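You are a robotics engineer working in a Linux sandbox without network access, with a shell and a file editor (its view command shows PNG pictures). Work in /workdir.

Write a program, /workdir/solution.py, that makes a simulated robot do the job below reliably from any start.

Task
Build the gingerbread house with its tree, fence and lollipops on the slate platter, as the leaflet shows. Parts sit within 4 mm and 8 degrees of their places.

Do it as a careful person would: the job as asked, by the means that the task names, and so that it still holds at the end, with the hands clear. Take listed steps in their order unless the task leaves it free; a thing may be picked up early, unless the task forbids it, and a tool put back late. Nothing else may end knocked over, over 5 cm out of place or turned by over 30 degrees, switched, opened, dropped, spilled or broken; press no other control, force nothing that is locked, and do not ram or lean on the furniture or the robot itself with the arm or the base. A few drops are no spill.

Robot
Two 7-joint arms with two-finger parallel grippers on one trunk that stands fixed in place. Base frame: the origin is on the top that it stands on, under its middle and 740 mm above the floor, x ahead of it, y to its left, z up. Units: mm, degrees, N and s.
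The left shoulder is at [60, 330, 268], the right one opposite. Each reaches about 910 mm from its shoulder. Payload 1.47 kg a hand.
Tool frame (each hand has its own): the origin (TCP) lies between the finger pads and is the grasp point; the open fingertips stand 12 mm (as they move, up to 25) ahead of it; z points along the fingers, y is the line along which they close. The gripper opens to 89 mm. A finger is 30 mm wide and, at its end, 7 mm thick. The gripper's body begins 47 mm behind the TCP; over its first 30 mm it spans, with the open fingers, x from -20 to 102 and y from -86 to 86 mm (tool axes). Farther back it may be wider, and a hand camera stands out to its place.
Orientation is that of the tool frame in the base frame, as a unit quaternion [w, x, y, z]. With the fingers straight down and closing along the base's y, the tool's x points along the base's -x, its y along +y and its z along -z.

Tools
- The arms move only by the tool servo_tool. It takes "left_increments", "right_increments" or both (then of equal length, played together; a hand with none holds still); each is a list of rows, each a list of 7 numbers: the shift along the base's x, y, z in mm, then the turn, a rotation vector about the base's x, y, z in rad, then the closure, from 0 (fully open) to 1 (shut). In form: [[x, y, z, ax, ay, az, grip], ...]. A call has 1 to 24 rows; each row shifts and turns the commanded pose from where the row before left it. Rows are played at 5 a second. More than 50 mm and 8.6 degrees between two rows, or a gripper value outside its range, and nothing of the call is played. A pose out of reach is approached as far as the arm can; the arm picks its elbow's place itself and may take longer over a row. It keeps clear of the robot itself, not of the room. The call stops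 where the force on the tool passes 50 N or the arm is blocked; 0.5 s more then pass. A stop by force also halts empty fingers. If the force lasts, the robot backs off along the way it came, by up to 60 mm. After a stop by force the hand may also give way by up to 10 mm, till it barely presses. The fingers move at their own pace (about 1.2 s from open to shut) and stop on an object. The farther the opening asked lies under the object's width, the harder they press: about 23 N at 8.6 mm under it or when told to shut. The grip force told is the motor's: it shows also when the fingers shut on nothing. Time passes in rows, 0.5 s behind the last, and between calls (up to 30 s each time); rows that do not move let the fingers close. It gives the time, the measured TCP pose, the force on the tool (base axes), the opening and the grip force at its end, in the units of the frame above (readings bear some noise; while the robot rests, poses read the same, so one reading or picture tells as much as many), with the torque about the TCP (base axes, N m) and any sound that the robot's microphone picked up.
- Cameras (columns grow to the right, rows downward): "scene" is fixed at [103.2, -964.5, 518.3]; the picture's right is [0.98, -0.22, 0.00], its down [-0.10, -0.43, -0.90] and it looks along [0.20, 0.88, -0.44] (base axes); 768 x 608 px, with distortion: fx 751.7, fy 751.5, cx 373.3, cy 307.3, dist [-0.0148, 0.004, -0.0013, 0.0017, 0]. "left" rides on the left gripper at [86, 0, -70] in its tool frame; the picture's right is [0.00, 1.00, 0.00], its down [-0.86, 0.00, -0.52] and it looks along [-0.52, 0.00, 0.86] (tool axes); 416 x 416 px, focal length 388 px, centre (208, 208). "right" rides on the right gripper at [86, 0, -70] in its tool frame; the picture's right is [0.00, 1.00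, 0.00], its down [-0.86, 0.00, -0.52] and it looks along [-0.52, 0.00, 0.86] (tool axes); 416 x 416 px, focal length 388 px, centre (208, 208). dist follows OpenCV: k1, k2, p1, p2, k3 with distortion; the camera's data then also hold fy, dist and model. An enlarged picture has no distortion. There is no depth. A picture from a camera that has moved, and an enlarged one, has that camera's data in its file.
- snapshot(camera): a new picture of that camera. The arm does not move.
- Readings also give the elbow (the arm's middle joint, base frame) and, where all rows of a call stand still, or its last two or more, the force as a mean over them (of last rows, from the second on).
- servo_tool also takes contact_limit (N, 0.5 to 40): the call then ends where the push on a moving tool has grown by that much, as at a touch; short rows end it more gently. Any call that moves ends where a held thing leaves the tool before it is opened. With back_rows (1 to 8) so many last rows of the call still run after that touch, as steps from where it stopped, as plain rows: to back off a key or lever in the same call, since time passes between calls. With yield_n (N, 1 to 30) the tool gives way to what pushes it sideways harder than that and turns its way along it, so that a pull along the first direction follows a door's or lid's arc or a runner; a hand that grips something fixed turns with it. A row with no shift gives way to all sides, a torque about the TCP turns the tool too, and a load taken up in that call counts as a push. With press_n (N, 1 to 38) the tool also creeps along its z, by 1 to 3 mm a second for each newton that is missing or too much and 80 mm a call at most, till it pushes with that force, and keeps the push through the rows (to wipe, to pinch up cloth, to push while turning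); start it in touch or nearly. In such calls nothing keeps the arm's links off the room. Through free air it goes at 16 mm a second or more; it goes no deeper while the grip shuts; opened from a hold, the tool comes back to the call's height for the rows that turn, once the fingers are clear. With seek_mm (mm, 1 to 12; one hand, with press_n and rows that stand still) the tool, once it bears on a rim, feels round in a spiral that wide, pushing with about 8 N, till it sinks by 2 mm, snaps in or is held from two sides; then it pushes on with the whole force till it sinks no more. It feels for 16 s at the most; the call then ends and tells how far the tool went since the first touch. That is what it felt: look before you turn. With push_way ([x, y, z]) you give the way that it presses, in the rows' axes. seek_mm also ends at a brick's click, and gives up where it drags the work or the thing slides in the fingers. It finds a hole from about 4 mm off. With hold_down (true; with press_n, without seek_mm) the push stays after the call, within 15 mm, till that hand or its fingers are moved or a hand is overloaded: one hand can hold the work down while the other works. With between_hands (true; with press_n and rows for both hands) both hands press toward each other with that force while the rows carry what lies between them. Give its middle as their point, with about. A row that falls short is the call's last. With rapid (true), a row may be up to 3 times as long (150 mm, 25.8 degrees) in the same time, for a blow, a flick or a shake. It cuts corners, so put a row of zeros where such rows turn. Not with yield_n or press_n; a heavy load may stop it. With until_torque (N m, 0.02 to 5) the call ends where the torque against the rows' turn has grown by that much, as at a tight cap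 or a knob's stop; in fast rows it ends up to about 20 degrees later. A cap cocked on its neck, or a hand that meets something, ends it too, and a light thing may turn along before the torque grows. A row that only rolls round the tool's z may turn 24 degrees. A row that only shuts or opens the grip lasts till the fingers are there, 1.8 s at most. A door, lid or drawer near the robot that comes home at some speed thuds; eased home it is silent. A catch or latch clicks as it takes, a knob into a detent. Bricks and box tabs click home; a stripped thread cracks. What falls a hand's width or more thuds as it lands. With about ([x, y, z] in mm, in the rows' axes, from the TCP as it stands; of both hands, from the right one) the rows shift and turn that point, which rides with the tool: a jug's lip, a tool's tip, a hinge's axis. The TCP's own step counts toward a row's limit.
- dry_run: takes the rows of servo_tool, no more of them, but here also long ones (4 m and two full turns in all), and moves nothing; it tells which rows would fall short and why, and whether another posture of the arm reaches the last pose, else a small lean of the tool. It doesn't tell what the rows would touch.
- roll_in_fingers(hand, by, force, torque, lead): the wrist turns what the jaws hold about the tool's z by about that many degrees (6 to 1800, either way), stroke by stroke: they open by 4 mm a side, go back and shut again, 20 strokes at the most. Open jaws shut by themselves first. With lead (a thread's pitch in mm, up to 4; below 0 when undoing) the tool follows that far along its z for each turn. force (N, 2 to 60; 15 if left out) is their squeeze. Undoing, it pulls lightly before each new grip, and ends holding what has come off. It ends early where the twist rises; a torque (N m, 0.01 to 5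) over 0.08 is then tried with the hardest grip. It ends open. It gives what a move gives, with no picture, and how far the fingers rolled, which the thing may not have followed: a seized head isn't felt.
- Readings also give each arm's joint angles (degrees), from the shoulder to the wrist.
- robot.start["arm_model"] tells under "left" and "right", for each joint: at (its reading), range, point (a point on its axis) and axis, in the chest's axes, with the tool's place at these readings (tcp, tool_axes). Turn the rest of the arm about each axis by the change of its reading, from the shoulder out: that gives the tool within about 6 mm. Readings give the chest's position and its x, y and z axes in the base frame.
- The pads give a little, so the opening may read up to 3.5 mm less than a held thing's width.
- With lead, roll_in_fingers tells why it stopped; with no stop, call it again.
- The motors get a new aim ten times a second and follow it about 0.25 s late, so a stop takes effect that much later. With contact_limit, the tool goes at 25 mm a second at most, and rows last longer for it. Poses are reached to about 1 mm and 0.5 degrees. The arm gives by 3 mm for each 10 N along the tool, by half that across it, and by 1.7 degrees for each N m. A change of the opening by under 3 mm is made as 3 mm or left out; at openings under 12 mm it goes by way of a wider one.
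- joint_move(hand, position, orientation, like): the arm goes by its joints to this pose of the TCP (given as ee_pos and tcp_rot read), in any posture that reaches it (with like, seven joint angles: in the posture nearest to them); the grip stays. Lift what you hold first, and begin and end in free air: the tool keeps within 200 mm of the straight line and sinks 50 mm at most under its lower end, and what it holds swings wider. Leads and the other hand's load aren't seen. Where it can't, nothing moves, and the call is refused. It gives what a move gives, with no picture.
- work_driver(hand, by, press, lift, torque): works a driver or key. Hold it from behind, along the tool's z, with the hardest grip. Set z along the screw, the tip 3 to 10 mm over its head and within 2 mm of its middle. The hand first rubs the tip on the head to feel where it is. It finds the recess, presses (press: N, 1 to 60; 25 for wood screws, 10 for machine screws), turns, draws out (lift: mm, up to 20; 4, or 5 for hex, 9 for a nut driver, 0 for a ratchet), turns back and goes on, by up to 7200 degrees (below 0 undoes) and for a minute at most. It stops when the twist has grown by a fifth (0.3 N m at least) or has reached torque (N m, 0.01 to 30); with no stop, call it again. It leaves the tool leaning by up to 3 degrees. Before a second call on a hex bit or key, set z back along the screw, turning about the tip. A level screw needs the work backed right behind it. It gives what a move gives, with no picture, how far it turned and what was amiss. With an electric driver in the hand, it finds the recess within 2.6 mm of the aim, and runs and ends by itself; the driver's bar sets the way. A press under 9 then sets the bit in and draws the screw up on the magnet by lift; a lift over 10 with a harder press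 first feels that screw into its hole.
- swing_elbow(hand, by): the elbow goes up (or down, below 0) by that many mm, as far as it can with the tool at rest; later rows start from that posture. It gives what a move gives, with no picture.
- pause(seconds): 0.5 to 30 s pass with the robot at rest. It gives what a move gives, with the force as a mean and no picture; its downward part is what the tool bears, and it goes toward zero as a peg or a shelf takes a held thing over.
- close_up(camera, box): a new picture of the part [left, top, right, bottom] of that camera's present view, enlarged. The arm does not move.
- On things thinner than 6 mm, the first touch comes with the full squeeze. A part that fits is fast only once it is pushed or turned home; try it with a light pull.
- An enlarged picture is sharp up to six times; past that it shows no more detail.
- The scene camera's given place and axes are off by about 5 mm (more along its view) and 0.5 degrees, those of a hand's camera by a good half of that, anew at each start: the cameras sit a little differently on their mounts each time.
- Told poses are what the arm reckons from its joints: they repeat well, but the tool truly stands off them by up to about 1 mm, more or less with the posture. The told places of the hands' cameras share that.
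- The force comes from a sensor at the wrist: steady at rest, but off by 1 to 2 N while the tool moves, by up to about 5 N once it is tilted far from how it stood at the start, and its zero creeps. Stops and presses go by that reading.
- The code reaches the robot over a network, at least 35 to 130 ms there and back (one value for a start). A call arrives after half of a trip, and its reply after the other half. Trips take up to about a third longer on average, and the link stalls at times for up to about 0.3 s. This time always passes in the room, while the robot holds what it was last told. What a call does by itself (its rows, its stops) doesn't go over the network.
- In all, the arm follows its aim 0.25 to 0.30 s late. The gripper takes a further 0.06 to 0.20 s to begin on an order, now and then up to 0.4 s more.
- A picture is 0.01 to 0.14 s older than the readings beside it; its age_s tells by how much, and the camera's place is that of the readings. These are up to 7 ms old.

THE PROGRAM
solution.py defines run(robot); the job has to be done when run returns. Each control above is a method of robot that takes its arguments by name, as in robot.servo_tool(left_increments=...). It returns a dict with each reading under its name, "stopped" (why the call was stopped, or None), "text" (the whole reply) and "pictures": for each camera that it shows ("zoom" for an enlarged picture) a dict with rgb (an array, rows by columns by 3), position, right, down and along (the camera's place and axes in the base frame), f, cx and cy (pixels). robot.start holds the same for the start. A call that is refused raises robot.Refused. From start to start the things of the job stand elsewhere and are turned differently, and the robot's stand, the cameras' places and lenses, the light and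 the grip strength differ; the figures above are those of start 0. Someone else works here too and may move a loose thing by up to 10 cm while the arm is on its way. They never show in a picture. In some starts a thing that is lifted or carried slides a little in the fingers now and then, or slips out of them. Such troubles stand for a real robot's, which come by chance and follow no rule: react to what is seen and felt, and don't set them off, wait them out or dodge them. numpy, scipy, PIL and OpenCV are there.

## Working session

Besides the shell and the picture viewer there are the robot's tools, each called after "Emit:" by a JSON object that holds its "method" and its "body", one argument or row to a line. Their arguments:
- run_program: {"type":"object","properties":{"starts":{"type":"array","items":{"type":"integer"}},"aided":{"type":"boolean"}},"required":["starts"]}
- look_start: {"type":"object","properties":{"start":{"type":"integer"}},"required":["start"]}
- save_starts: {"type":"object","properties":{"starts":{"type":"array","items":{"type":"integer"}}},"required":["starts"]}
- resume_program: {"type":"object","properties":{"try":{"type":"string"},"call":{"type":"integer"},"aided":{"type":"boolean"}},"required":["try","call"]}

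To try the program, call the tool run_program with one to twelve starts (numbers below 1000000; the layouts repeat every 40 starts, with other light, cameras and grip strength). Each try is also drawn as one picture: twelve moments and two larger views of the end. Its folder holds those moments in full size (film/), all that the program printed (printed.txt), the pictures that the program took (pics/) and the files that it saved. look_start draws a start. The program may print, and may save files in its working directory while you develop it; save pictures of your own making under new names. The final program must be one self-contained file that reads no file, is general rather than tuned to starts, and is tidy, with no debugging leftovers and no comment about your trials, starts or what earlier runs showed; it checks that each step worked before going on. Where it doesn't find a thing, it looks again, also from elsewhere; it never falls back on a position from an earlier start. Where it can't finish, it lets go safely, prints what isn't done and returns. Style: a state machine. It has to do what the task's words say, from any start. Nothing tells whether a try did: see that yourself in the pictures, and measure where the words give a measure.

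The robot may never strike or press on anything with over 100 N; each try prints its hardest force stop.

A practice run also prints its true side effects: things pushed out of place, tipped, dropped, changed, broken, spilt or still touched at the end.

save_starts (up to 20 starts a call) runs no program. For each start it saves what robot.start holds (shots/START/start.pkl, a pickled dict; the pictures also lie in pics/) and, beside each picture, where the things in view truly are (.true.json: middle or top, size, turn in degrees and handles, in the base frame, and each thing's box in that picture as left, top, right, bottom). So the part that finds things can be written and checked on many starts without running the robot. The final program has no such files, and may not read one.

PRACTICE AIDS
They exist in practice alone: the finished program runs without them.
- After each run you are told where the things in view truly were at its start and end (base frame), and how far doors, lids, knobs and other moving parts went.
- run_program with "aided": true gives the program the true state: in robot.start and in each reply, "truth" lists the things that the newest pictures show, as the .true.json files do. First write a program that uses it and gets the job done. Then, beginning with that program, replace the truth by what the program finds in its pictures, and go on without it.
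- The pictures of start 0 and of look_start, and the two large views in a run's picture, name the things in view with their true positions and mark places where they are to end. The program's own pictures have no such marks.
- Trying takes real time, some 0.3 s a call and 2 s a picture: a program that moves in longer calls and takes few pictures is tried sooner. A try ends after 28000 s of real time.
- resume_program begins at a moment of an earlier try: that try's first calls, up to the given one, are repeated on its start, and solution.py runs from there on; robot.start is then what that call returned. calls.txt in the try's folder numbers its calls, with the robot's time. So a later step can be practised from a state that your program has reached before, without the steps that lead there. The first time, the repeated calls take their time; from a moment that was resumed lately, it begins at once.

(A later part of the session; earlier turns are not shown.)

View /workdir/runs/036_start29/film.png

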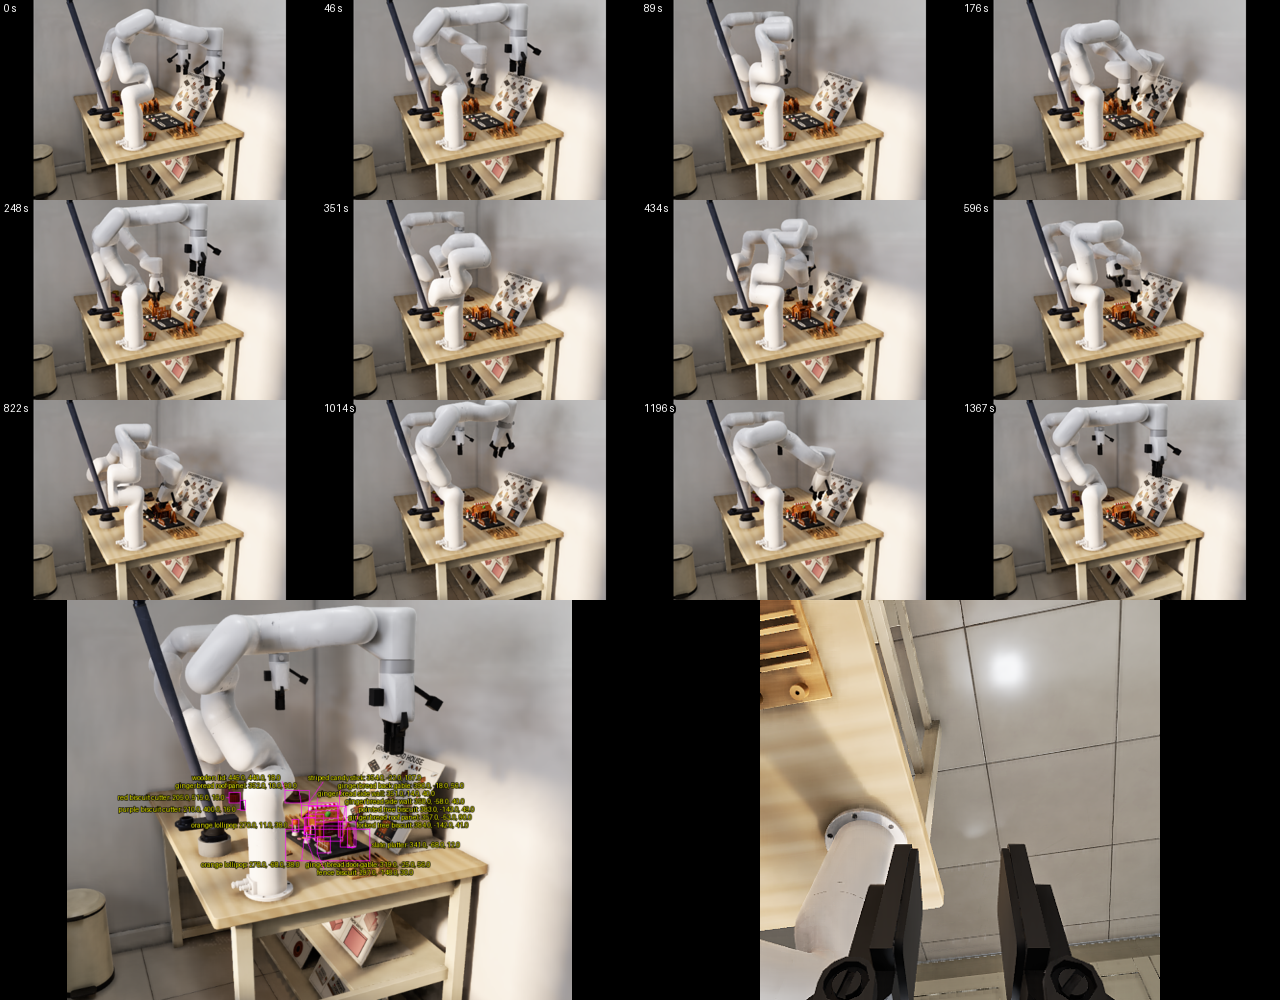

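```bash
cd /workdir && grep -n "left lollipop" runs/036_start29/notes.txt | head -3; grep -v "wall ra\|garden  m\| P m[0-9./]* \[[^]]*\] $" runs/036_start29/notes.txt | sed -n '/== left lollipop/,$p' | cut -c1-170 | head -120
```

```text
94: 395  638 == left lollipop right cost 2.0 width 19 
151: 539  858 PRINT left lollipop: the part is no longer in its place
171: 567  918 PRINT left lollipop: the part is no longer in its place
 395  638 == left lollipop right cost 2.0 width 19 
 402  653    fit#51 [104] lollipo m0.97/92 [-0.8  0.3  0. ] [ 0.1 -0.  -1.2] 
 405  658 pick open 18.2 squeeze 2.6 cpu 0
 415  670    fit#52 [105, 106] P m0.78/417 [ 0.4 -0.8] | lollipo m0.65/81 [-0.8  0.1  0.1] [-0.  0. -0.] 
 415  670    stem margin 16.9 turned 0.7
 420  676    fit#53 [107, 108] P m0.77/414 [-0.1 -0.2] | lollipo m0.70/78 [ 0.6 -0.1  0.2] [ 0.  0. -0.] 
 420  676    stem margin 21.9 turned 1.5
 425  683    fit#54 [109, 110] P m0.79/375 [-0.1  0. ] | lollipo m0.72/71 [ 0.6 -0.  -0.1] [-0. -0. -0.] 
 425  683    stem margin 20.1 turned 0.3
 425  683 insert open 18.2 squeeze 2.9 misfit 1.8 0.3 cpu 1
 433  692    fit#55 [111, 112] P m0.82/506 [0.5 0.1] | lollipo m0.83/109 [-2.1 -2.7  0.2] [ 7.4 -5.8  0. ] 
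 433  692 check  misfit 6.5 9.4 TRUE tilt [] cpu 0
 447  710    fit#56 [113, 114] P m0.81/496 [-0.3 -0.1] | lollipo m0.86/114 [0.4 1.2 0.5] [-3.3  1.  -0. ] 
 447  710 check  misfit 2.4 3.4 TRUE tilt [] cpu 0
 447  710 choose  cpu 22
 447  710 == right lollipop right cost 6.1 width 19 RELAY
 455  742    fit#57 [115] lollipo m0.94/91 [-0.4 -0.   0.1] [-0.1  0.1 -0.6] 
 458  748 pick open 18.2 squeeze 2.4 cpu 0
 464  758 == right lollipop right cost 1.9 width 19 
 470  767    fit#58 [116] lollipo m0.91/82 [-0.3  0.8  0.1] [-0.2  0.1  0.3] 
 473  773 pick open 18.2 squeeze 2.7 cpu 0
 476  775 REFUSED joint_move it found no way there; nothing moved
 484  787    fit#59 [117, 118] P m0.86/442 [-0.2  0.5] | lollipo m0.70/77 [ 0.  -0.2  0.5] [-0. -0. -0.] 
 484  787    stem margin 1.9 turned 2.5
 487  793    fit#60 [117, 118, 119] P m0.86/520 [-0.2  0.6] | lollipo m0.72/117 [ 0.1 -0.5  0.3] [ 0.  0. -0.] 
 487  793    stem margin 20.8 turned 0.9
 492  798    fit#61 [120, 121] P m0.81/306 [-0.3 -0.2] | lollipo m0.78/73 [ 0.  -0.1 -0.5] [-0. -0.  0.] 
 492  798    stem margin 6.2 turned 2.7
 497  803    fit#62 [122, 123] P m0.81/297 [0.1 0. ] | lollipo m0.78/75 [ 0.2 -0.2  0. ] [ 0. -0. -0.] 
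 497  803    stem margin 4.4 turned 1.8
 501  809    fit#63 [122, 123, 124] P m0.84/439 [0.2 0.3] | lollipo m0.79/116 [-0.4 -0.2  0.4] [ 0. -0.  0.] 
 501  809    stem margin 20.4 turned 2.5
 506  813    fit#64 [125, 126] P m0.82/384 [-0. -0.] | lollipo m0.74/77 [ 0.1  0.2 -0.1] [ 0. -0.  0.] 
 506  813    stem margin 21.5 turned 1.2
 511  818    fit#65 [127, 128] P m0.82/374 [-0.2  0.2] | lollipo m0.70/78 [-0.1 -0.3  0. ] [ 0. -0.  0.] 
 511  818    stem margin 22.2 turned 1.1
 511  818 align  cpu 9
 516  825    fit#66 [129, 130] P m0.80/289 [ 0.2 -0.1] | lollipo m0.65/75 [ 0.3  0.2 -0.2] [ 0. -0.  0.] 
 516  825    stem margin 20.0 turned 1.3
 516  825 insert open 18.2 squeeze 2.8 misfit 2.5 1.5 cpu 1
 527  838    fit#67 [131, 132] P m0.83/497 [0.1 0.1] | lollipo m0.94/118 [0.5 1.1 0.3] [-3.   1.5 -0. ] 
 527  838 check  misfit 2.0 3.4 TRUE tilt [] cpu 0
 539  858    fit#71 [133, 134, 135, 136] candy s m0.86/715 [0.3 0.1 0. ] [-0.   0.2 -0.1] misfit 0.6 0.4
 539  858    fit#72 [133, 134, 135, 136] roof m0.83/250 [-0.4  0.6  0.5] [0.  0.8 0.5] misfit 1.5 0.7
 539  858    fit#73 [133, 134, 135, 136] roof m0.78/292 [-0.4  0.   0.6] [-0.8  0.4 -0.1] misfit 1.2 1.1
 539  858    fit#74 [133, 134, 135, 136] back ga m0.78/90 [ 0.1  0.2 -0.1] [ 0.3  0.1 -0.2] misfit 0.6 0.5
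 539  858    fit#75 [133, 134, 135, 136] door ga m0.81/69 [-0.4  0.6  0.4] [-0.7  0.8 -0.4] misfit 0.5 0.3
 539  858    fit#76 [133, 134, 135, 136] pointed m0.78/328 [0.6 0.  0.8] [-0.7  0.3  0.1] misfit 0.7 1.4
 539  858    fit#77 [133, 134, 135, 136] forked  m0.72/126 [ 0.1  0.1 -0.1] [-0.2  0.7  0.5] misfit 0.8 0.2
 539  858    fit#78 [133, 134, 135, 136] wall m0.69/55 [0.9 0.3 0.2] [-0.1  0.7  0.1] misfit 1.5 0.7
 539  858    fit#79 [133, 134, 135, 136] wall m0.77/92 [-0.   0.   0.4] [ 0.3 -0.  -0. ] misfit 0.9 0.4
 539  858    fit#80 [133, 134, 135, 136] lollipo m0.92/236 [0.2 0.5 0.2] [-1.3  0.5 -0. ] misfit 3.3 4.8
 539  858    fit#81 [133, 134, 135, 136] lollipo m0.86/232 [-0.   0.1  0.2] [-0.1 -0.   0. ] misfit 2.2 3.5
 539  858    fit#82 [133, 134, 135, 136] fence m0.77/279 [0.4 0.3 0.4] [ 0.7 -1.2 -0.2] misfit 1.0 2.1
 539  858 PRINT left lollipop: the part is no longer in its place
 555  897 search  cpu 11
 567  918    fit#89 [141, 142, 143, 144] candy s m0.87/657 [ 0.2  0.3 -0.2] [ 0.  -0.1  0. ] misfit 0.7 0.4
 567  918    fit#90 [141, 142, 143, 144] roof m0.79/251 [0.3 0.5 0.2] [-0.4  0.1 -0. ] misfit 1.8 0.3
 567  918    fit#91 [141, 142, 143, 144] roof m0.79/293 [ 0.2 -0.3  0.4] [-0.4  1.1  0.1] misfit 1.6 0.2
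 567  918    fit#92 [141, 142, 143, 144] back ga m0.78/90 [ 0.4  0.3 -0.4] [0.2 0.2 0. ] misfit 0.4 0.2
 567  918    fit#93 [141, 142, 143, 144] door ga m0.80/71 [ 0.2  0.2 -0. ] [ 0.2  0.2 -0. ] misfit 0.8 0.5
 567  918    fit#94 [141, 142, 143, 144] pointed m0.79/320 [ 0.3 -0.  -0.2] [ 0.1 -0.  -0.1] misfit 1.4 1.3
 567  918    fit#95 [141, 142, 143, 144] forked  m0.72/120 [ 0.1  0.  -0.3] [-0.4  0.6  0.1] misfit 0.7 0.3
 567  918    fit#96 [141, 142, 143, 144] wall m0.82/86 [ 0.4 -0.1  0.4] [ 0.5 -0.3  0.6] misfit 1.9 2.1
 567  918    fit#97 [141, 142, 143, 144] wall m0.65/54 [-0.1  0.4 -0.1] [-0.  -0.7 -0.1] misfit 1.5 0.4
 567  918    fit#98 [141, 142, 143, 144] lollipo m0.94/236 [0.  0.3 0.1] [-0.9  0.1  0. ] misfit 3.4 4.7
 567  918    fit#99 [141, 142, 143, 144] lollipo m0.86/232 [0.2 0.2 0.2] [-0.5  0.7 -0. ] misfit 2.4 3.6
 567  918    fit#100 [141, 142, 143, 144] fence m0.73/280 [-0.1 -0.  -0.1] [-0.2  1.   0.2] misfit 1.2 2.9
 567  918 PRINT left lollipop: the part is no longer in its place
 584  957 search  cpu 11
 596  979    fit#107 [149, 150, 151, 152] candy s m0.88/616 [ 0.2  0.5 -0.1] [ 0.  -0.   0.2] misfit 0.8 0.5
 596  979    fit#108 [149, 150, 151, 152] roof m0.77/252 [ 0.5  0.4 -0.1] [-0.1  0.6  0.1] misfit 1.9 0.8
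 596  979    fit#109 [149, 150, 151, 152] roof m0.78/295 [0.3 0.3 0.3] [-1.2  0.9 -0. ] misfit 1.8 0.6
 596  979    fit#110 [149, 150, 151, 152] door ga m0.78/74 [ 0.4  0.3 -0.3] [-0.1  0.3 -0.1] misfit 1.0 0.6
 596  979    fit#111 [149, 150, 151, 152] back ga m0.73/93 [ 0.5  0.5 -0.4] [ 0.   0.5 -0. ] misfit 0.4 0.1
 596  979    fit#112 [149, 150, 151, 152] pointed m0.77/325 [ 0.2  0.  -0.3] [ 0.  -0.1 -0.1] misfit 1.5 1.2
 596  979    fit#113 [149, 150, 151, 152] forked  m0.69/128 [ 0.4  0.2 -0.1] [-0.1  0.7  0.1] misfit 0.7 0.4
 596  979    fit#114 [149, 150, 151, 152] wall m0.81/91 [ 0.1  0.  -0.1] [-0.1  0.  -0.5] misfit 2.0 1.9
 596  979    fit#115 [149, 150, 151, 152] wall m0.59/58 [-0.1  0.3  0. ] [ 0.  -0.5 -0.3] misfit 1.7 0.6
 596  979    fit#116 [149, 150, 151, 152] lollipo m0.92/236 [0.1 0.2 0. ] [-0.7  0.3 -0. ] misfit 3.5 4.7
 596  979    fit#117 [149, 150, 151, 152] lollipo m0.82/232 [0.2 0.2 0. ] [-0.5  0.5 -0. ] misfit 2.5 3.5
 596  979    fit#118 [149, 150, 151, 152] fence m0.75/276 [-0.1 -0.4 -0.2] [-0.   1.6  0.2] misfit 1.3 3.0
 596  979 PRINT left lollipop: the part is no longer in its place
 613 1019 search  cpu 11
 625 1041    fit#125 [157, 158, 159, 160] candy s m0.89/613 [ 0.2  0.6 -0.2] [-0.   0.1 -0.1] misfit 0.6 0.5
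 625 1041    fit#126 [157, 158, 159, 160] roof m0.78/252 [ 0.3  0.7 -0.3] [-0.2  0.3  0.1] misfit 1.9 0.5
 625 1041    fit#127 [157, 158, 159, 160] roof m0.80/293 [0.1 0.4 0.1] [-1.   0.4  0. ] misfit 1.8 1.1
 625 1041    fit#128 [157, 158, 159, 160] door ga m0.81/72 [ 0.3  0.5 -0.4] [-0.1  0.  -0.1] misfit 0.9 0.8
 625 1041    fit#129 [157, 158, 159, 160] back ga m0.74/94 [ 0.3  0.7 -0.5] [-0.1  0.2 -0.3] misfit 0.5 0.2
 625 1041    fit#130 [157, 158, 159, 160] pointed m0.80/328 [ 0.3  0.4 -0.6] [0.2 0.1 0.5] misfit 1.2 1.6
 625 1041    fit#131 [157, 158, 159, 160] forked  m0.72/127 [ 0.4  0.5 -0.2] [-0.8  1.2 -0.1] misfit 0.7 0.3
 625 1041    fit#132 [157, 158, 159, 160] wall m0.78/90 [ 0.1 -0.3  0.4] [ 0.6 -0.1 -0.1] misfit 2.4 2.5
 625 1041    fit#133 [157, 158, 159, 160] wall m0.68/56 [ 0.1  0.8 -0.2] [-0.2 -0.1 -0.1] misfit 1.5 0.5
 625 1041    fit#134 [157, 158, 159, 160] lollipo m0.93/236 [ 0.1  0.4 -0. ] [-1.1  0.2  0. ] misfit 3.6 4.8
 625 1041    fit#135 [157, 158, 159, 160] lollipo m0.83/232 [ 0.1  0.3 -0. ] [-0.8  0.3  0. ] misfit 2.6 3.5
 625 1041    fit#136 [157, 158, 159, 160] fence m0.74/278 [-0.  -0.4 -0. ] [0.6 1.3 0. ] misfit 1.2 3.1
 625 1041 PRINT left lollipop: the part is no longer in its place
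 642 1081 search  cpu 11
 654 1103    fit#143 [165, 166, 167, 168] candy s m0.89/622 [ 0.1  0.5 -0.1] [-0.   0.1  0.1] misfit 0.9 0.5
 654 1103    fit#144 [165, 166, 167, 168] roof m0.79/252 [0.2 0.4 0. ] [-0.2  0.1  0.1] misfit 2.0 0.3
 654 1103    fit#145 [165, 166, 167, 168] roof m0.82/293 [ 0.   0.4 -0.1] [-0.   0.2 -0.3] misfit 1.6 1.9
 654 1103    fit#146 [165, 166, 167, 168] door ga m0.80/73 [ 0.   0.2 -0.2] [-0.  -0.1  0. ] misfit 1.1 0.7
 654 1103    fit#147 [165, 166, 167, 168] back ga m0.74/98 [ 0.4  0.3 -0.2] [ 0.2  0.4 -0. ] misfit 0.5 0.2
 654 1103    fit#148 [165, 166, 167, 168] pointed m0.78/324 [ 0.2  0.1 -0.2] [0.1 0.  0.4] misfit 1.6 1.5
 654 1103    fit#149 [165, 166, 167, 168] wall m0.70/90 [ 0.1  0.2 -0.5] [-0.8  0.5 -0.7] misfit 1.9 1.7
 654 1103    fit#150 [165, 166, 167, 168] forked  m0.72/123 [ 0.5  0.6 -0.2] [-0.6  0.8  0.1] misfit 0.8 0.2
 654 1103    fit#151 [165, 166, 167, 168] wall m0.72/58 [ 0.5  0.6 -0.2] [-0.4  0.1  0.1] misfit 1.5 1.0
 654 1103    fit#152 [165, 166, 167, 168] lollipo m0.92/236 [ 0.1  0.3 -0. ] [-0.8  0.2  0. ] misfit 3.6 4.7
 654 1103    fit#153 [165, 166, 167, 168] lollipo m0.86/232 [0.1 0.2 0. ] [-0.6  0.3  0. ] misfit 2.6 3.4
 654 1103    fit#154 [165, 166, 167, 168] fence m0.74/291 [-0.1  0.1 -0.3] [-0.1  1.2  0.3] misfit 1.2 3.0
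 654 1103 PRINT left lollipop: the part is no longer in its place
 671 1143    fit#158 [169, 170, 171, 172] wall m0.47/48 [-0.5 -0.3  0.1] [-0.1 -0.2  0.5] misfit 1.1 1.2
 671 1143 search  cpu 12
 683 1165    fit#162 [173, 174, 175, 176] candy s m0.88/621 [ 0.2  0.5 -0.2] [-0.   0.1 -0.1] misfit 0.8 0.5
 683 1165    fit#163 [173, 174, 175, 176] roof m0.75/254 [ 0.4  0.5 -0.2] [-0.   0.2 -0. ] misfit 2.0 0.4
 683 1165    fit#164 [173, 174, 175, 176] roof m0.78/291 [0.2 0.3 0.2] [-1.1  0.8  0.1] misfit 1.7 0.5
 683 1165    fit#165 [173, 174, 175, 176] door ga m0.78/71 [ 0.2  0.3 -0.3] [ 0.1 -0.   0. ] misfit 1.1 0.8
 683 1165    fit#166 [173, 174, 175, 176] back ga m0.77/89 [ 0.5  0.5 -0.4] [ 0.3  0.5 -0. ] misfit 0.5 0.4
 683 1165    fit#167 [173, 174, 175, 176] pointed m0.80/321 [ 0.3  0.3 -0.4] [ 0.  -0.   0.2] misfit 1.4 1.5
 683 1165    fit#168 [173, 174, 175, 176] wall m0.82/89 [0.2 0.  0.2] [ 0.1  0.  -0. ] misfit 2.4 2.4
```

```bash
cd /workdir && cat dev/src/10_stock.py; grep -n "def misfit" -A22 dev/src/*.py | cut -d- -f3- | head -50
```

```text
# ----------------------------------------------------------------------------- keeping track

OVERVIEW = {"left": [(200, 110), (440, 90)], "right": [(200, -190), (440, -200), (440, -500), (210, -520)]}
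NUDGED = Doubt((1.5, 1.5, 0.2), (0.1, 0.1, 0.5))


def spread_out(points, spacing):
    """The points, in their order, that lie no nearer than the spacing to an earlier kept one."""
    kept = []
    for point in points:
        if all(np.linalg.norm(point - other) > spacing for other in kept):
            kept.append(point)
    return kept


def colour_cast(views):
    """How much redder and yellower than it is a camera's views show the table between the arms."""
    points = np.insert(np.mgrid[100:300:10, -300:300:10].reshape(2, -1).T, 2, 0, axis=1)
    seen = [shades(view.colours(points[None])[0, view.frames(view.project(points))]) for view in views]
    return np.array([0, *(np.median(np.hstack(seen)[1:], axis=1) - TABLE_TINT)])


def clutter(views, things):
    """The points of a grid on the table where most views show neither its bare top nor a known thing."""
    grid = np.mgrid[90:620:8, -640:260:8]
    points = np.insert(grid.reshape(2, -1).T, 2, 0, axis=1)
    votes = 100 * (np.min([thing.distance(points) for thing in things], axis=0) < 20)
    for view in views:
        (light, *tints), framed = shades_at(view, points)
        plain = (np.abs(np.transpose(tints) - TABLE_TINT).max(1) < 0.17) & (light > view.table[0] - 1.5)
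        votes += framed * ~hidden(view.pose[:3, 3], points, things + view.fingers, view.robot) * (2 * plain - 1)
    return points[cv2.erode((votes <= 0).reshape(grid.shape[1:]).astype(np.uint8), np.ones((2, 2))).ravel() > 0]


class Table:
    """What is known to be on the table, and the looking that tells it."""

    def __init__(self, rig):
        self.rig = rig
        self.things = [Thing("trunk", np.eye(4))]
        self.things += [Thing("arm foot", shift(*arm.shoulder[:2])) for arm in rig.arms.values()]
        # Till the leaflet has been seen, the arms keep out of the far side's lower part.
        self.unseen = [Thing("leaflet", shift(420, y) @ turn(Y, LEAFLET_LEAN)) for y in (-100, -400)]
        self.clutter = None

    def of(self, kind):
        return [thing for thing in self.things if thing.kind == kind]

    @property
    def platter(self):
        return self.of("platter")[0]

    def parts(self):
        """The known parts of the kit that no hand holds."""
        return [thing for thing in self.obstacles() if thing.kind in KIT]

    def obstacles(self):
        held = [arm.held for arm in self.rig.arms.values()]
        return [thing for thing in self.things if thing not in held] + self.unseen

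    def missing(self):
        return KIT - collections.Counter(thing.kind for thing in self.things)

    def picture(self, arm, target=None, radius=None):
        """A view from where the arm stands; with a target, enlarged to a radius round it."""
        self.rig.rest()
        if radius is None:
            reply = self.rig.robot.snapshot(camera=arm.side)
        else:
            p = apply(inverse(arm.tool @ CAMERA_MOUNT), target)
            half = int(np.clip(FOCAL_LENGTH * radius / max(p[2], 1), 35, PICTURE_SIZE / 2))
            column, row = np.clip(PICTURE_SIZE / 2 + FOCAL_LENGTH * p[:2] / max(p[2], 1), half, PICTURE_SIZE - half)
            box = [int(column) - half, int(row) - half, int(column) + half, int(row) + half]
            reply = self.rig.robot.close_up(camera=arm.side, box=box)
        return View(next(iter(reply["pictures"].values())), arm, self.rig.arms.values())

    def visit(self, arms, points, options, sweep=(0, 0, 0)):
        """Takes one of the arms to the best viewpoint among (cost, tool pose) options. Tells which, or None.

        Room is left for the other arm to move by sweep.
        """
        things = self.obstacles()
        for _ in range(2):
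            plans = {}
            for arm in arms:
                other, others = self.rig.other(arm), self.rig.other_volume(arm)
                others = np.vstack([others, others + (*sweep, 0)]) if any(sweep) else others
                plans[arm] = plan_view(arm, points, options, things, others, other.volume(hand_spheres(other.opening)))
            arm = min(arms, key=lambda a: plans[a][0])
            if plans[arm][1] is None:
                break
            try:
                self.rig.travel(arm, plans[arm][1], things)
                return arm
            except NoWay:
                continue
        return None

    def look(self, target, distance, azimuth, elevation, arms=None):
        """A list of one view of a target, from about the given direction; empty where there is no way."""
        arms = arms or [arm for arm in self.rig.arms.values() if arm.held is None]
        options = [(abs(a) / 50 + abs(e) / 30, aiming(target, distance, azimuth + a, min(elevation + e, 90)))
                   for a in range(-80, 81, 20) for e in (-12, 0, 12, 24)]
        arm = self.visit(arms, target[None] + 30 * Z, options)
        return [self.picture(arm)] if arm else []

    def look_round(self, spot, distance):
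        """Views of a spot from above and from three sides."""
        views = self.look(spot, distance + 60, 0, 90)
        for azimuth in (-75, 75, 0):
            views += self.look(spot, distance, azimuth, 50)
        return views

    def overview(self, attempt):
        """Views of the whole table from above; each further attempt takes them from elsewhere."""
        views, offset = [], 50 * min(attempt, 1) * heading(140 * attempt)[:2]
        for side, spots in OVERVIEW.items():
            arm = self.rig.arms[side]
            self.rig.park(self.rig.other(arm), self.obstacles())
            for x, y in np.add(spots, offset):
                options = [(abs(a) / 20 + lean / 10, aiming((x, y, 0), 490, a, 90 - lean))
                           for a in (0, -20, 20) for lean in ((0, 5) if x < 300 else (5, 10))]
                if self.visit([arm], np.array([[x, y, 200.0]]), options):
                    views.append(self.picture(arm))
            self.rig.park(arm, self.obstacles())
            own = [view for view in views if view.arm is arm]
            if own and not arm.calibrated:
                arm.cast = colour_cast(own)
        return views

    def seek(self, views, patterns, region=TABLE):
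        """Adds the things of the best fitting pattern to the known ones, and tells them."""
        found = find(views, patterns, self.things, region) or []
        self.things += found
        return found

    def calibrate(self, views):
        """Learns how the cameras sit on their mounts, from views of the platter from both sides."""
        centre = self.platter.middle
        for arm in self.rig.arms.values():
            views += self.look(centre, 290, -70, 65, [arm]) + self.look(centre, 290, 70, 65, [arm])
            self.rig.park(arm, self.obstacles())
        Fit(views, {self.platter: RESTING}, self.things, 8.0, calibrate=True)

    def seek_rack(self, views, kind):
        """Finds a rack with its biscuits, and makes sure of them from two more sides. Tells whether it did."""
        pattern = rack_pattern(kind, list(zip(PACKING[kind], CHANNELS)))
        found = self.seek(views, [pattern])
        if found:
            centre = found[0].pose[:3, 3] + 30 * Z
            views += self.look(centre, 330, -35, 55) + self.look(centre, 330, 35, 55)
            self.things = [thing for thing in self.things if thing not in found]
            if not self.seek(views, [pattern], (centre[:2] - 25, centre[:2] + 25)):
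                self.things += found
        return bool(found)

    def seek_lying(self, views):
        """Seeks the missing parts where they may lie level: on the table, the candy stick also on its rest."""
        for kind in list(self.missing().elements()):
            supports = (6, 0) if kind == "candy stick" else (0,)
            found = self.seek(views, [lying_pattern(kind, support) for support in supports])
            if found and kind == "candy stick" and found[0].pose[2, 3] > 9 and not self.of("stick rest"):
                pose = found[0].pose
                self.things.append(Thing("stick rest", shift(*pose[:2, 3]) @ turn(Z, bearing(pose[:3, 2]))))

    def free_spots(self):
        """A few bare spots near the platter with much room round them.

        They lie well between the things that stand on the table: beyond those, the floor may pass for it.
        """
        corners = np.vstack([apply(thing.pose, list(itertools.product(*zip(thing.model.low, thing.model.high))))
                             for thing in self.things if thing.kind not in KIT])
        hull = cv2.convexHull(corners[corners[:, 2] < 5, :2].astype(np.float32))
        spots = np.array([(*spot, 15) for spot in itertools.product(range(150, 560, 15), range(-580, 200, 15))
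                          if cv2.pointPolygonTest(hull, spot, True) > 40])
        room = np.min([thing.distance(spots) for thing in self.obstacles()]
                      + [np.linalg.norm(spots - point, axis=1) - 15 for point in self.clutter], axis=0)
        merit = np.minimum(room, 110) - 0.1 * np.linalg.norm(spots - self.platter.middle, axis=1)
        return spread_out([spots[i, :2] for i in np.argsort(-merit) if room[i] > 45], 70)[:5]

    def refit(self, views, part, others={}):
        """Fits a part that is thought to be at rest where it was. Tells the Fit; a poor one changes nothing."""
        before = {thing: thing.pose for thing in (*others, part)}
        doubt, guesses = Doubt(1.5, 3), [part.pose]
        if part.kind == "lollipop" and part.base is self.platter:
            hole = part.pose @ shift(z=MOUND_HEIGHT / 2 - STEM_LENGTH)
            doubt = Doubt(0.4, 8, centre=hole[:3, 3], colours=["candy"])
            guesses += [hole @ turn(heading(a), 9) @ inverse(hole) @ part.pose for a in (0, 120, 240)]
        fit = best_fit(views, {**others, part: doubt}, self.things, part, guesses)
        if fit.match[part] < GOOD_MATCH or fit.seen[part] < 40:
            for thing, pose in before.items():
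                thing.pose = pose
        return fit

    def refit_base(self, views, base):
        """Checks the platter or a rack against the views, and finds it anew if it has been moved."""
        before = base.pose
        fit = Fit(views, {base: NUDGED}, self.things)
        if fit.match[base] < GOOD_MATCH or base is not self.platter:
            base.pose = before
        if fit.seen[base] > 150 and fit.match[base] < 0.35:
            rest = [thing for thing in self.things if base not in (thing, thing.base)]
            riders = [(thing.kind, thing.offset) for thing in self.things if thing.base is base]
            found = find(views, [platter_pattern() if base is self.platter else rack_pattern(base.kind, riders)], rest)
            base.pose = found[0].pose if found else before

    def take_stock(self, spot, distance=350):
        """Looks round a spot, checks the known things there and seeks the missing parts there."""
        views = self.look_round(np.append(spot[:2], 30), distance)
        for base in [self.platter, *(rack for kind in PACKING for rack in self.of(kind))]:
            self.refit_base(views, base)
        for part in sorted(self.parts(), key=lambda part: -part.middle[2]):
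            fit = self.refit(views, part)
            if fit.seen[part] > 60 and fit.match[part] < 0.35 and not covered(part, self.things):
                self.things.remove(part)
        for kind in list(self.missing().elements()):
            self.things += filter(None, [find_fallen(views, kind, self.things, (spot[:2] - 160, spot[:2] + 160))])

    def hunt(self, attempt):
        """Seeks the missing parts all over the table, with a closer look wherever their colour shows."""
        views = self.overview(attempt)
        self.seek_lying(views)
        for kind in self.missing():
            seeds = Stains(views, kind, self.things).seeds(TABLE, 20)
            nearest = np.argsort(np.linalg.norm(seeds - self.platter.middle, axis=1))
            for spot in spread_out(seeds[nearest], 120)[:5]:
                if kind in self.missing():
                    self.take_stock(spot)
dev/src/09_plan.py:107:def misfit(thing, goal):
    """By how many mm and degrees a part is off a goal."""
    if thing.kind == "lollipop":
        return gap(thing.pose, goal)[0], angle_between(thing.pose[:3, 2], goal[:3, 2])
    distance = np.linalg.norm(thing.middle - Thing(thing.kind, goal).middle)
    if thing.kind == "candy stick":
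        return distance, min(angle_between(thing.pose[:3, 2], s * goal[:3, 2]) for s in (-1, 1))
    return distance, min(gap(thing.pose, goal @ likeness)[1] for likeness in likenesses(thing.kind))


def in_place(part, goal):
    """A lollipop's ball tells its lean better than the thin stem does."""
    distance, angle = misfit(part, goal)
    return distance < 3.3 and angle < (12 if part.kind == "lollipop" else 7)


# ----------------------------------------------------------------------------- plans

MEETING_SPOTS = list(itertools.product((250, 330, 410), (-240, -120, 0, 120), (140, 190)))


class Landing:
    """A pose on a base (or on the table) to which a part is let down from a height."""
```

```bash
cd /workdir && grep -v "wall ra\|garden  m\| P m[0-9./]* \[[^]]*\] $" runs/036_start2/notes.txt | sed -n '/== left roof/,$p' | cut -c1-190 | head -70
```

```text
 200  367 == left roof right cost 1.8 width 16 
 205  380    fit#23 [54] roof m0.94/176 [ 0.7 -1.  -0. ] [ 0.5  0.1 -0.3] 
 208  385 pick open 15.7 squeeze 6.0 cpu 0
 216  405    fit#24 [55, 56] P m0.79/264 [-0.3 -0.7] | roof m0.79/236 [-1.1 -0.1  2.2] [ 0.8 -1.3  0.5] 
 221  409    fit#25 [57, 58] P m0.85/286 [-0.1 -0.2] | roof m0.79/208 [-0.2 -0.2  0.4] [-1.2 -0.2 -0.7] 
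 221  409 align  cpu 10
 226  416    fit#26 [59, 60] P m0.82/322 [ 0.1 -0.1] | roof m0.79/174 [-0.2 -0.5  0.2] [ 0.2 -1.6 -0.3] 
 226  416 insert open 15.7 squeeze 5.3 misfit 0.6 1.9 cpu 0
 232  422    fit#27 [61, 62] P m0.89/363 [-0.1  0. ] | roof m0.92/262 [0.  0.2 0.7] [-0.9 -0.5  0.1] 
 232  422 check  misfit 1.0 1.1 cpu 0
 232  422 == right roof right cost 4.0 width 16 
 237  433    fit#28 [63] roof m0.97/176 [0.6 0.5 0. ] [-0.2 -0.2  0.2] 
 240  438 pick open 15.7 squeeze 5.6 cpu 0
 242  442 STOPPED joint_move stopped (right hand): the held thing left the tool; the commanded pose is now the measured one
 242  442 PRINT right roof: the part has left the fingers
 261  482    fallen#32 roof None cpu 4
 300  564    fallen#36 roof None cpu 3
 315  608    fallen#40 roof (array([ 348.6, -202. ,   14.3]), array([ 0.,  0., -1.]), array([ 1. , -0.3,  0. ])) cpu 4
 315  608 search  cpu 32
 315  608 choose  cpu 62
 315  608 PRINT right roof: no part is in sight and in reach
 332  679 PRINT left wall: no part is in sight and in reach
 350  722 PRINT left wall: no part is in sight and in reach
 368  766 PRINT left wall: no part is in sight and in reach
 385  810 PRINT left wall: no part is in sight and in reach
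 403  855 PRINT left wall: no part is in sight and in reach
 421  898 PRINT left wall: no part is in sight and in reach
 439  943 PRINT left wall: no part is in sight and in reach
 457  989 PRINT left wall: no part is in sight and in reach
 475 1034 PRINT left wall: no part is in sight and in reach
 492 1077 PRINT left wall: no part is in sight and in reach
 513 1131 PRINT Not done: left wall, right roof, candy stick, forked tree, pointed tree, fence, left lollipop, right lollipop.
```

View /workdir/runs/036_start2/film.png

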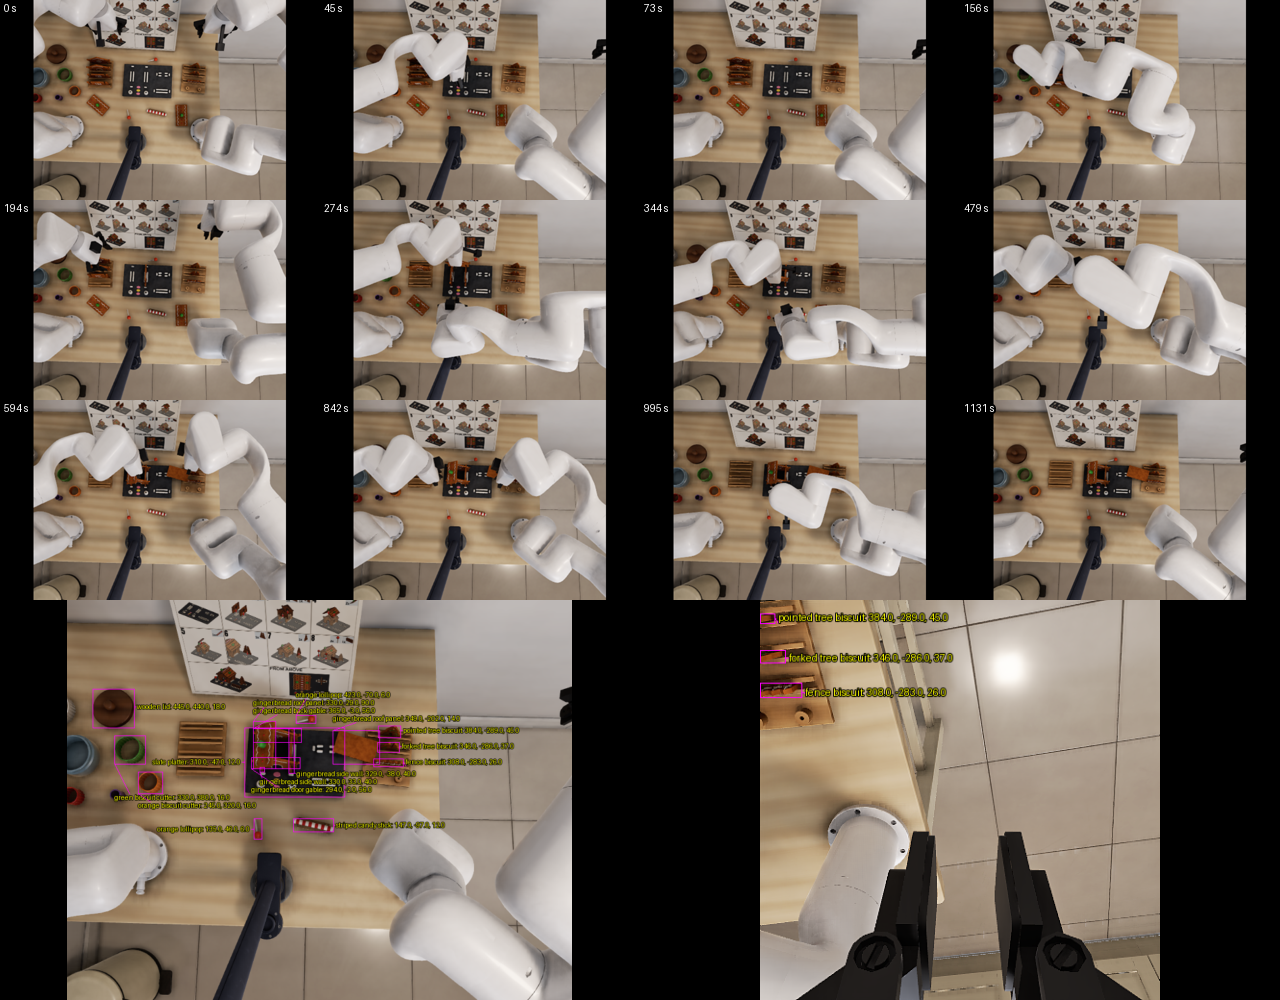

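```bash
cd /workdir && cat dev/t16.py; python3 dev/t16.py 036_start2 232 250 right | cut -c1-260; sed -n 236,246p runs/036_start2/calls.txt | cut -c1-250
```

```text
from lib import *
import pickle,sys
np.set_printoptions(precision=1,suppress=True,linewidth=200)
D=pickle.load(open('/workdir/runs/%s/log.pkl'%sys.argv[1],'rb'))
a,b=int(sys.argv[2]),int(sys.argv[3])
for i in range(a,b):
    n,arg,r=D['calls'][i]
    if isinstance(r,str): print(i,n,r); continue
    side=arg.get('hand') or ('left' if 'left_increments' in arg else 'right' if 'right_increments' in arg else arg.get('camera') or sys.argv[4])
    w,x,y,z=r.get(side+'_tcp_rot',[1,0,0,0]); R=Rotation.from_quat([x,y,z,w]).as_matrix()
    print(i,n,side,r.get('time'),r.get(side+'_ee_pos'),'z',np.round(R[:,2],2).tolist(),'y',np.round(R[:,1],2).tolist(),'F',r.get(side+'_contact_force'),r.get(side+'_width'),r.get(side+'_finger_force'),r.get('stopped'),[l for l in r.get('text','').split('\n') if 'sound' in l.lower() or 'heard' in l.lower()])
for l in D['log']:
    if a-8<=l['call']<=b+3:
        print(l['call'],l['name'],[(t['name'],t.get('middle') or t.get('top'),t.get('tilt')) for t in l['truth'] or [] if 'lolli' in t['name']],[(p[:3,3],p[:3,2]*100) for k,p,s in l['things'] if k=='lollipop'])
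232 joint_move left 426.1 [359.6, 380.2, 399.6] z [0.0, -0.0, -1.0] y [-0.17, -0.99, -0.0] F [0.0, -0.4, 0.3] 13.9 0.1 None []
233 servo_tool right 427.4 [329.6, 67.2, 177.7] z [-0.01, -0.42, -0.91] y [-1.0, 0.02, 0.0] F [0.8, 0.3, 0.3] 31.9 0.0 None []
234 joint_move right 431.2 [153.0, -191.3, 101.3] z [-0.18, -0.33, -0.93] y [0.88, -0.47, 0.0] F [1.0, 0.4, 0.8] 31.9 0.0 None []
235 pause right 432.6 [152.8, -191.3, 100.9] z [-0.18, -0.33, -0.93] y [0.88, -0.47, 0.0] F [1.0, 0.6, 0.3] 31.9 0.1 None []
236 snapshot right None None z [0.0, 0.0, 1.0] y [0.0, 1.0, 0.0] F None None None None []
237 servo_tool right 433.6 [151.0, -195.3, 88.0] z [-0.17, -0.34, -0.93] y [0.89, -0.46, 0.0] F [1.1, 0.8, 0.8] 31.9 0.1 None []
238 servo_tool right 437.1 [141.1, -214.1, 36.2] z [-0.18, -0.33, -0.93] y [0.88, -0.47, 0.0] F [0.9, 0.5, 0.8] 31.9 0.1 None []
239 servo_tool right 438.3 [141.0, -214.2, 36.1] z [-0.18, -0.33, -0.93] y [0.88, -0.47, 0.0] F [0.9, 0.6, 0.9] 15.7 5.6 None []
240 servo_tool right 439.6 [140.9, -214.7, 65.6] z [-0.17, -0.33, -0.93] y [0.88, -0.47, 0.0] F [0.8, 0.6, 0.0] 15.7 5.0 None []
241 joint_move right 441.6 [313.0, -67.7, 279.4] z [-0.18, 0.21, -0.96] y [0.85, -0.45, -0.26] F [-0.1, 0.8, 1.3] 12.8 0.1 stopped (right hand): the held thing left the tool; the commanded pose is now the measured one ['heard: thud']
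242 servo_tool right 442.7 [311.8, -68.4, 277.4] z [-0.18, 0.21, -0.96] y [0.85, -0.45, -0.26] F [-0.1, 1.0, 0.5] 20.9 0.0 None []
243 servo_tool right 444.7 [323.9, -82.6, 344.6] z [-0.18, 0.21, -0.96] y [0.85, -0.45, -0.26] F [-0.1, 1.1, 0.1] 20.9 0.0 None []
244 servo_tool right 445.5 [323.7, -82.4, 344.4] z [-0.18, 0.21, -0.96] y [0.85, -0.45, -0.26] F [0.0, 1.0, 0.2] 20.9 0.2 None []
245 joint_move right 448.2 [299.8, -520.1, 400.0] z [-0.0, -0.0, -1.0] y [-0.18, -0.98, 0.0] F [0.0, 0.4, 0.3] 20.9 0.0 None []
246 joint_move right 451.5 [345.7, -60.3, 335.4] z [-0.52, -0.0, -0.85] y [-0.0, 1.0, 0.0] F [0.7, 1.4, 0.6] 20.9 0.0 None []
247 pause right 452.9 [345.8, -61.0, 335.3] z [-0.52, -0.0, -0.85] y [-0.0, 1.0, 0.0] F [0.7, 1.3, 0.7] 20.9 0.0 None []
248 snapshot right None None z [0.0, 0.0, 1.0] y [0.0, 1.0, 0.0] F None None None None []
249 joint_move left 457.4 [275.1, 63.2, 242.3] z [0.04, -0.15, -0.99] y [0.97, 0.25, 0.0] F [-0.1, -0.3, 0.3] 13.9 0.0 None []
224 insert left roof [] [(array([425.7, -86.3,   9.4]), array([ 18.2, -97.2,  15.1])), (array([118.1,  41.6,   9.5]), array([-96.1, -23.2,  15.1]))]
226 insert left roof [] [(array([425.7, -86.3,   9.4]), array([ 18.2, -97.2,  15.1])), (array([118.1,  41.6,   9.5]), array([-96.1, -23.2,  15.1]))]
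230 check left roof [] [(array([425.7, -86.3,   9.4]), array([ 18.2, -97.2,  15.1])), (array([118.1,  41.6,   9.5]), array([-96.1, -23.2,  15.1]))]
232 check left roof [] [(array([425.7, -86.3,   9.4]), array([ 18.2, -97.2,  15.1])), (array([118.1,  41.6,   9.5]), array([-96.1, -23.2,  15.1]))]
237 approach right roof [] [(array([425.7, -86.3,   9.4]), array([ 18.2, -97.2,  15.1])), (array([118.1,  41.6,   9.5]), array([-96.1, -23.2,  15.1]))]
249 search right roof [] [(array([425.7, -86.3,   9.4]), array([ 18.2, -97.2,  15.1])), (array([118.1,  41.6,   9.5]), array([-96.1, -23.2,  15.1]))]
252 search right roof [] [(array([425.7, -86.3,   9.4]), array([ 18.2, -97.2,  15.1])), (array([118.1,  41.6,   9.5]), array([-96.1, -23.2,  15.1]))]
236 432.6 s pause
237 432.7 s snapshot
238 433.6 s servo_tool
239 437.1 s servo_tool
240 438.3 s servo_tool
241 439.6 s servo_tool
242 441.6 s joint_move
243 442.7 s servo_tool
244 444.7 s servo_tool
245 445.5 s servo_tool
246 448.2 s joint_move
```

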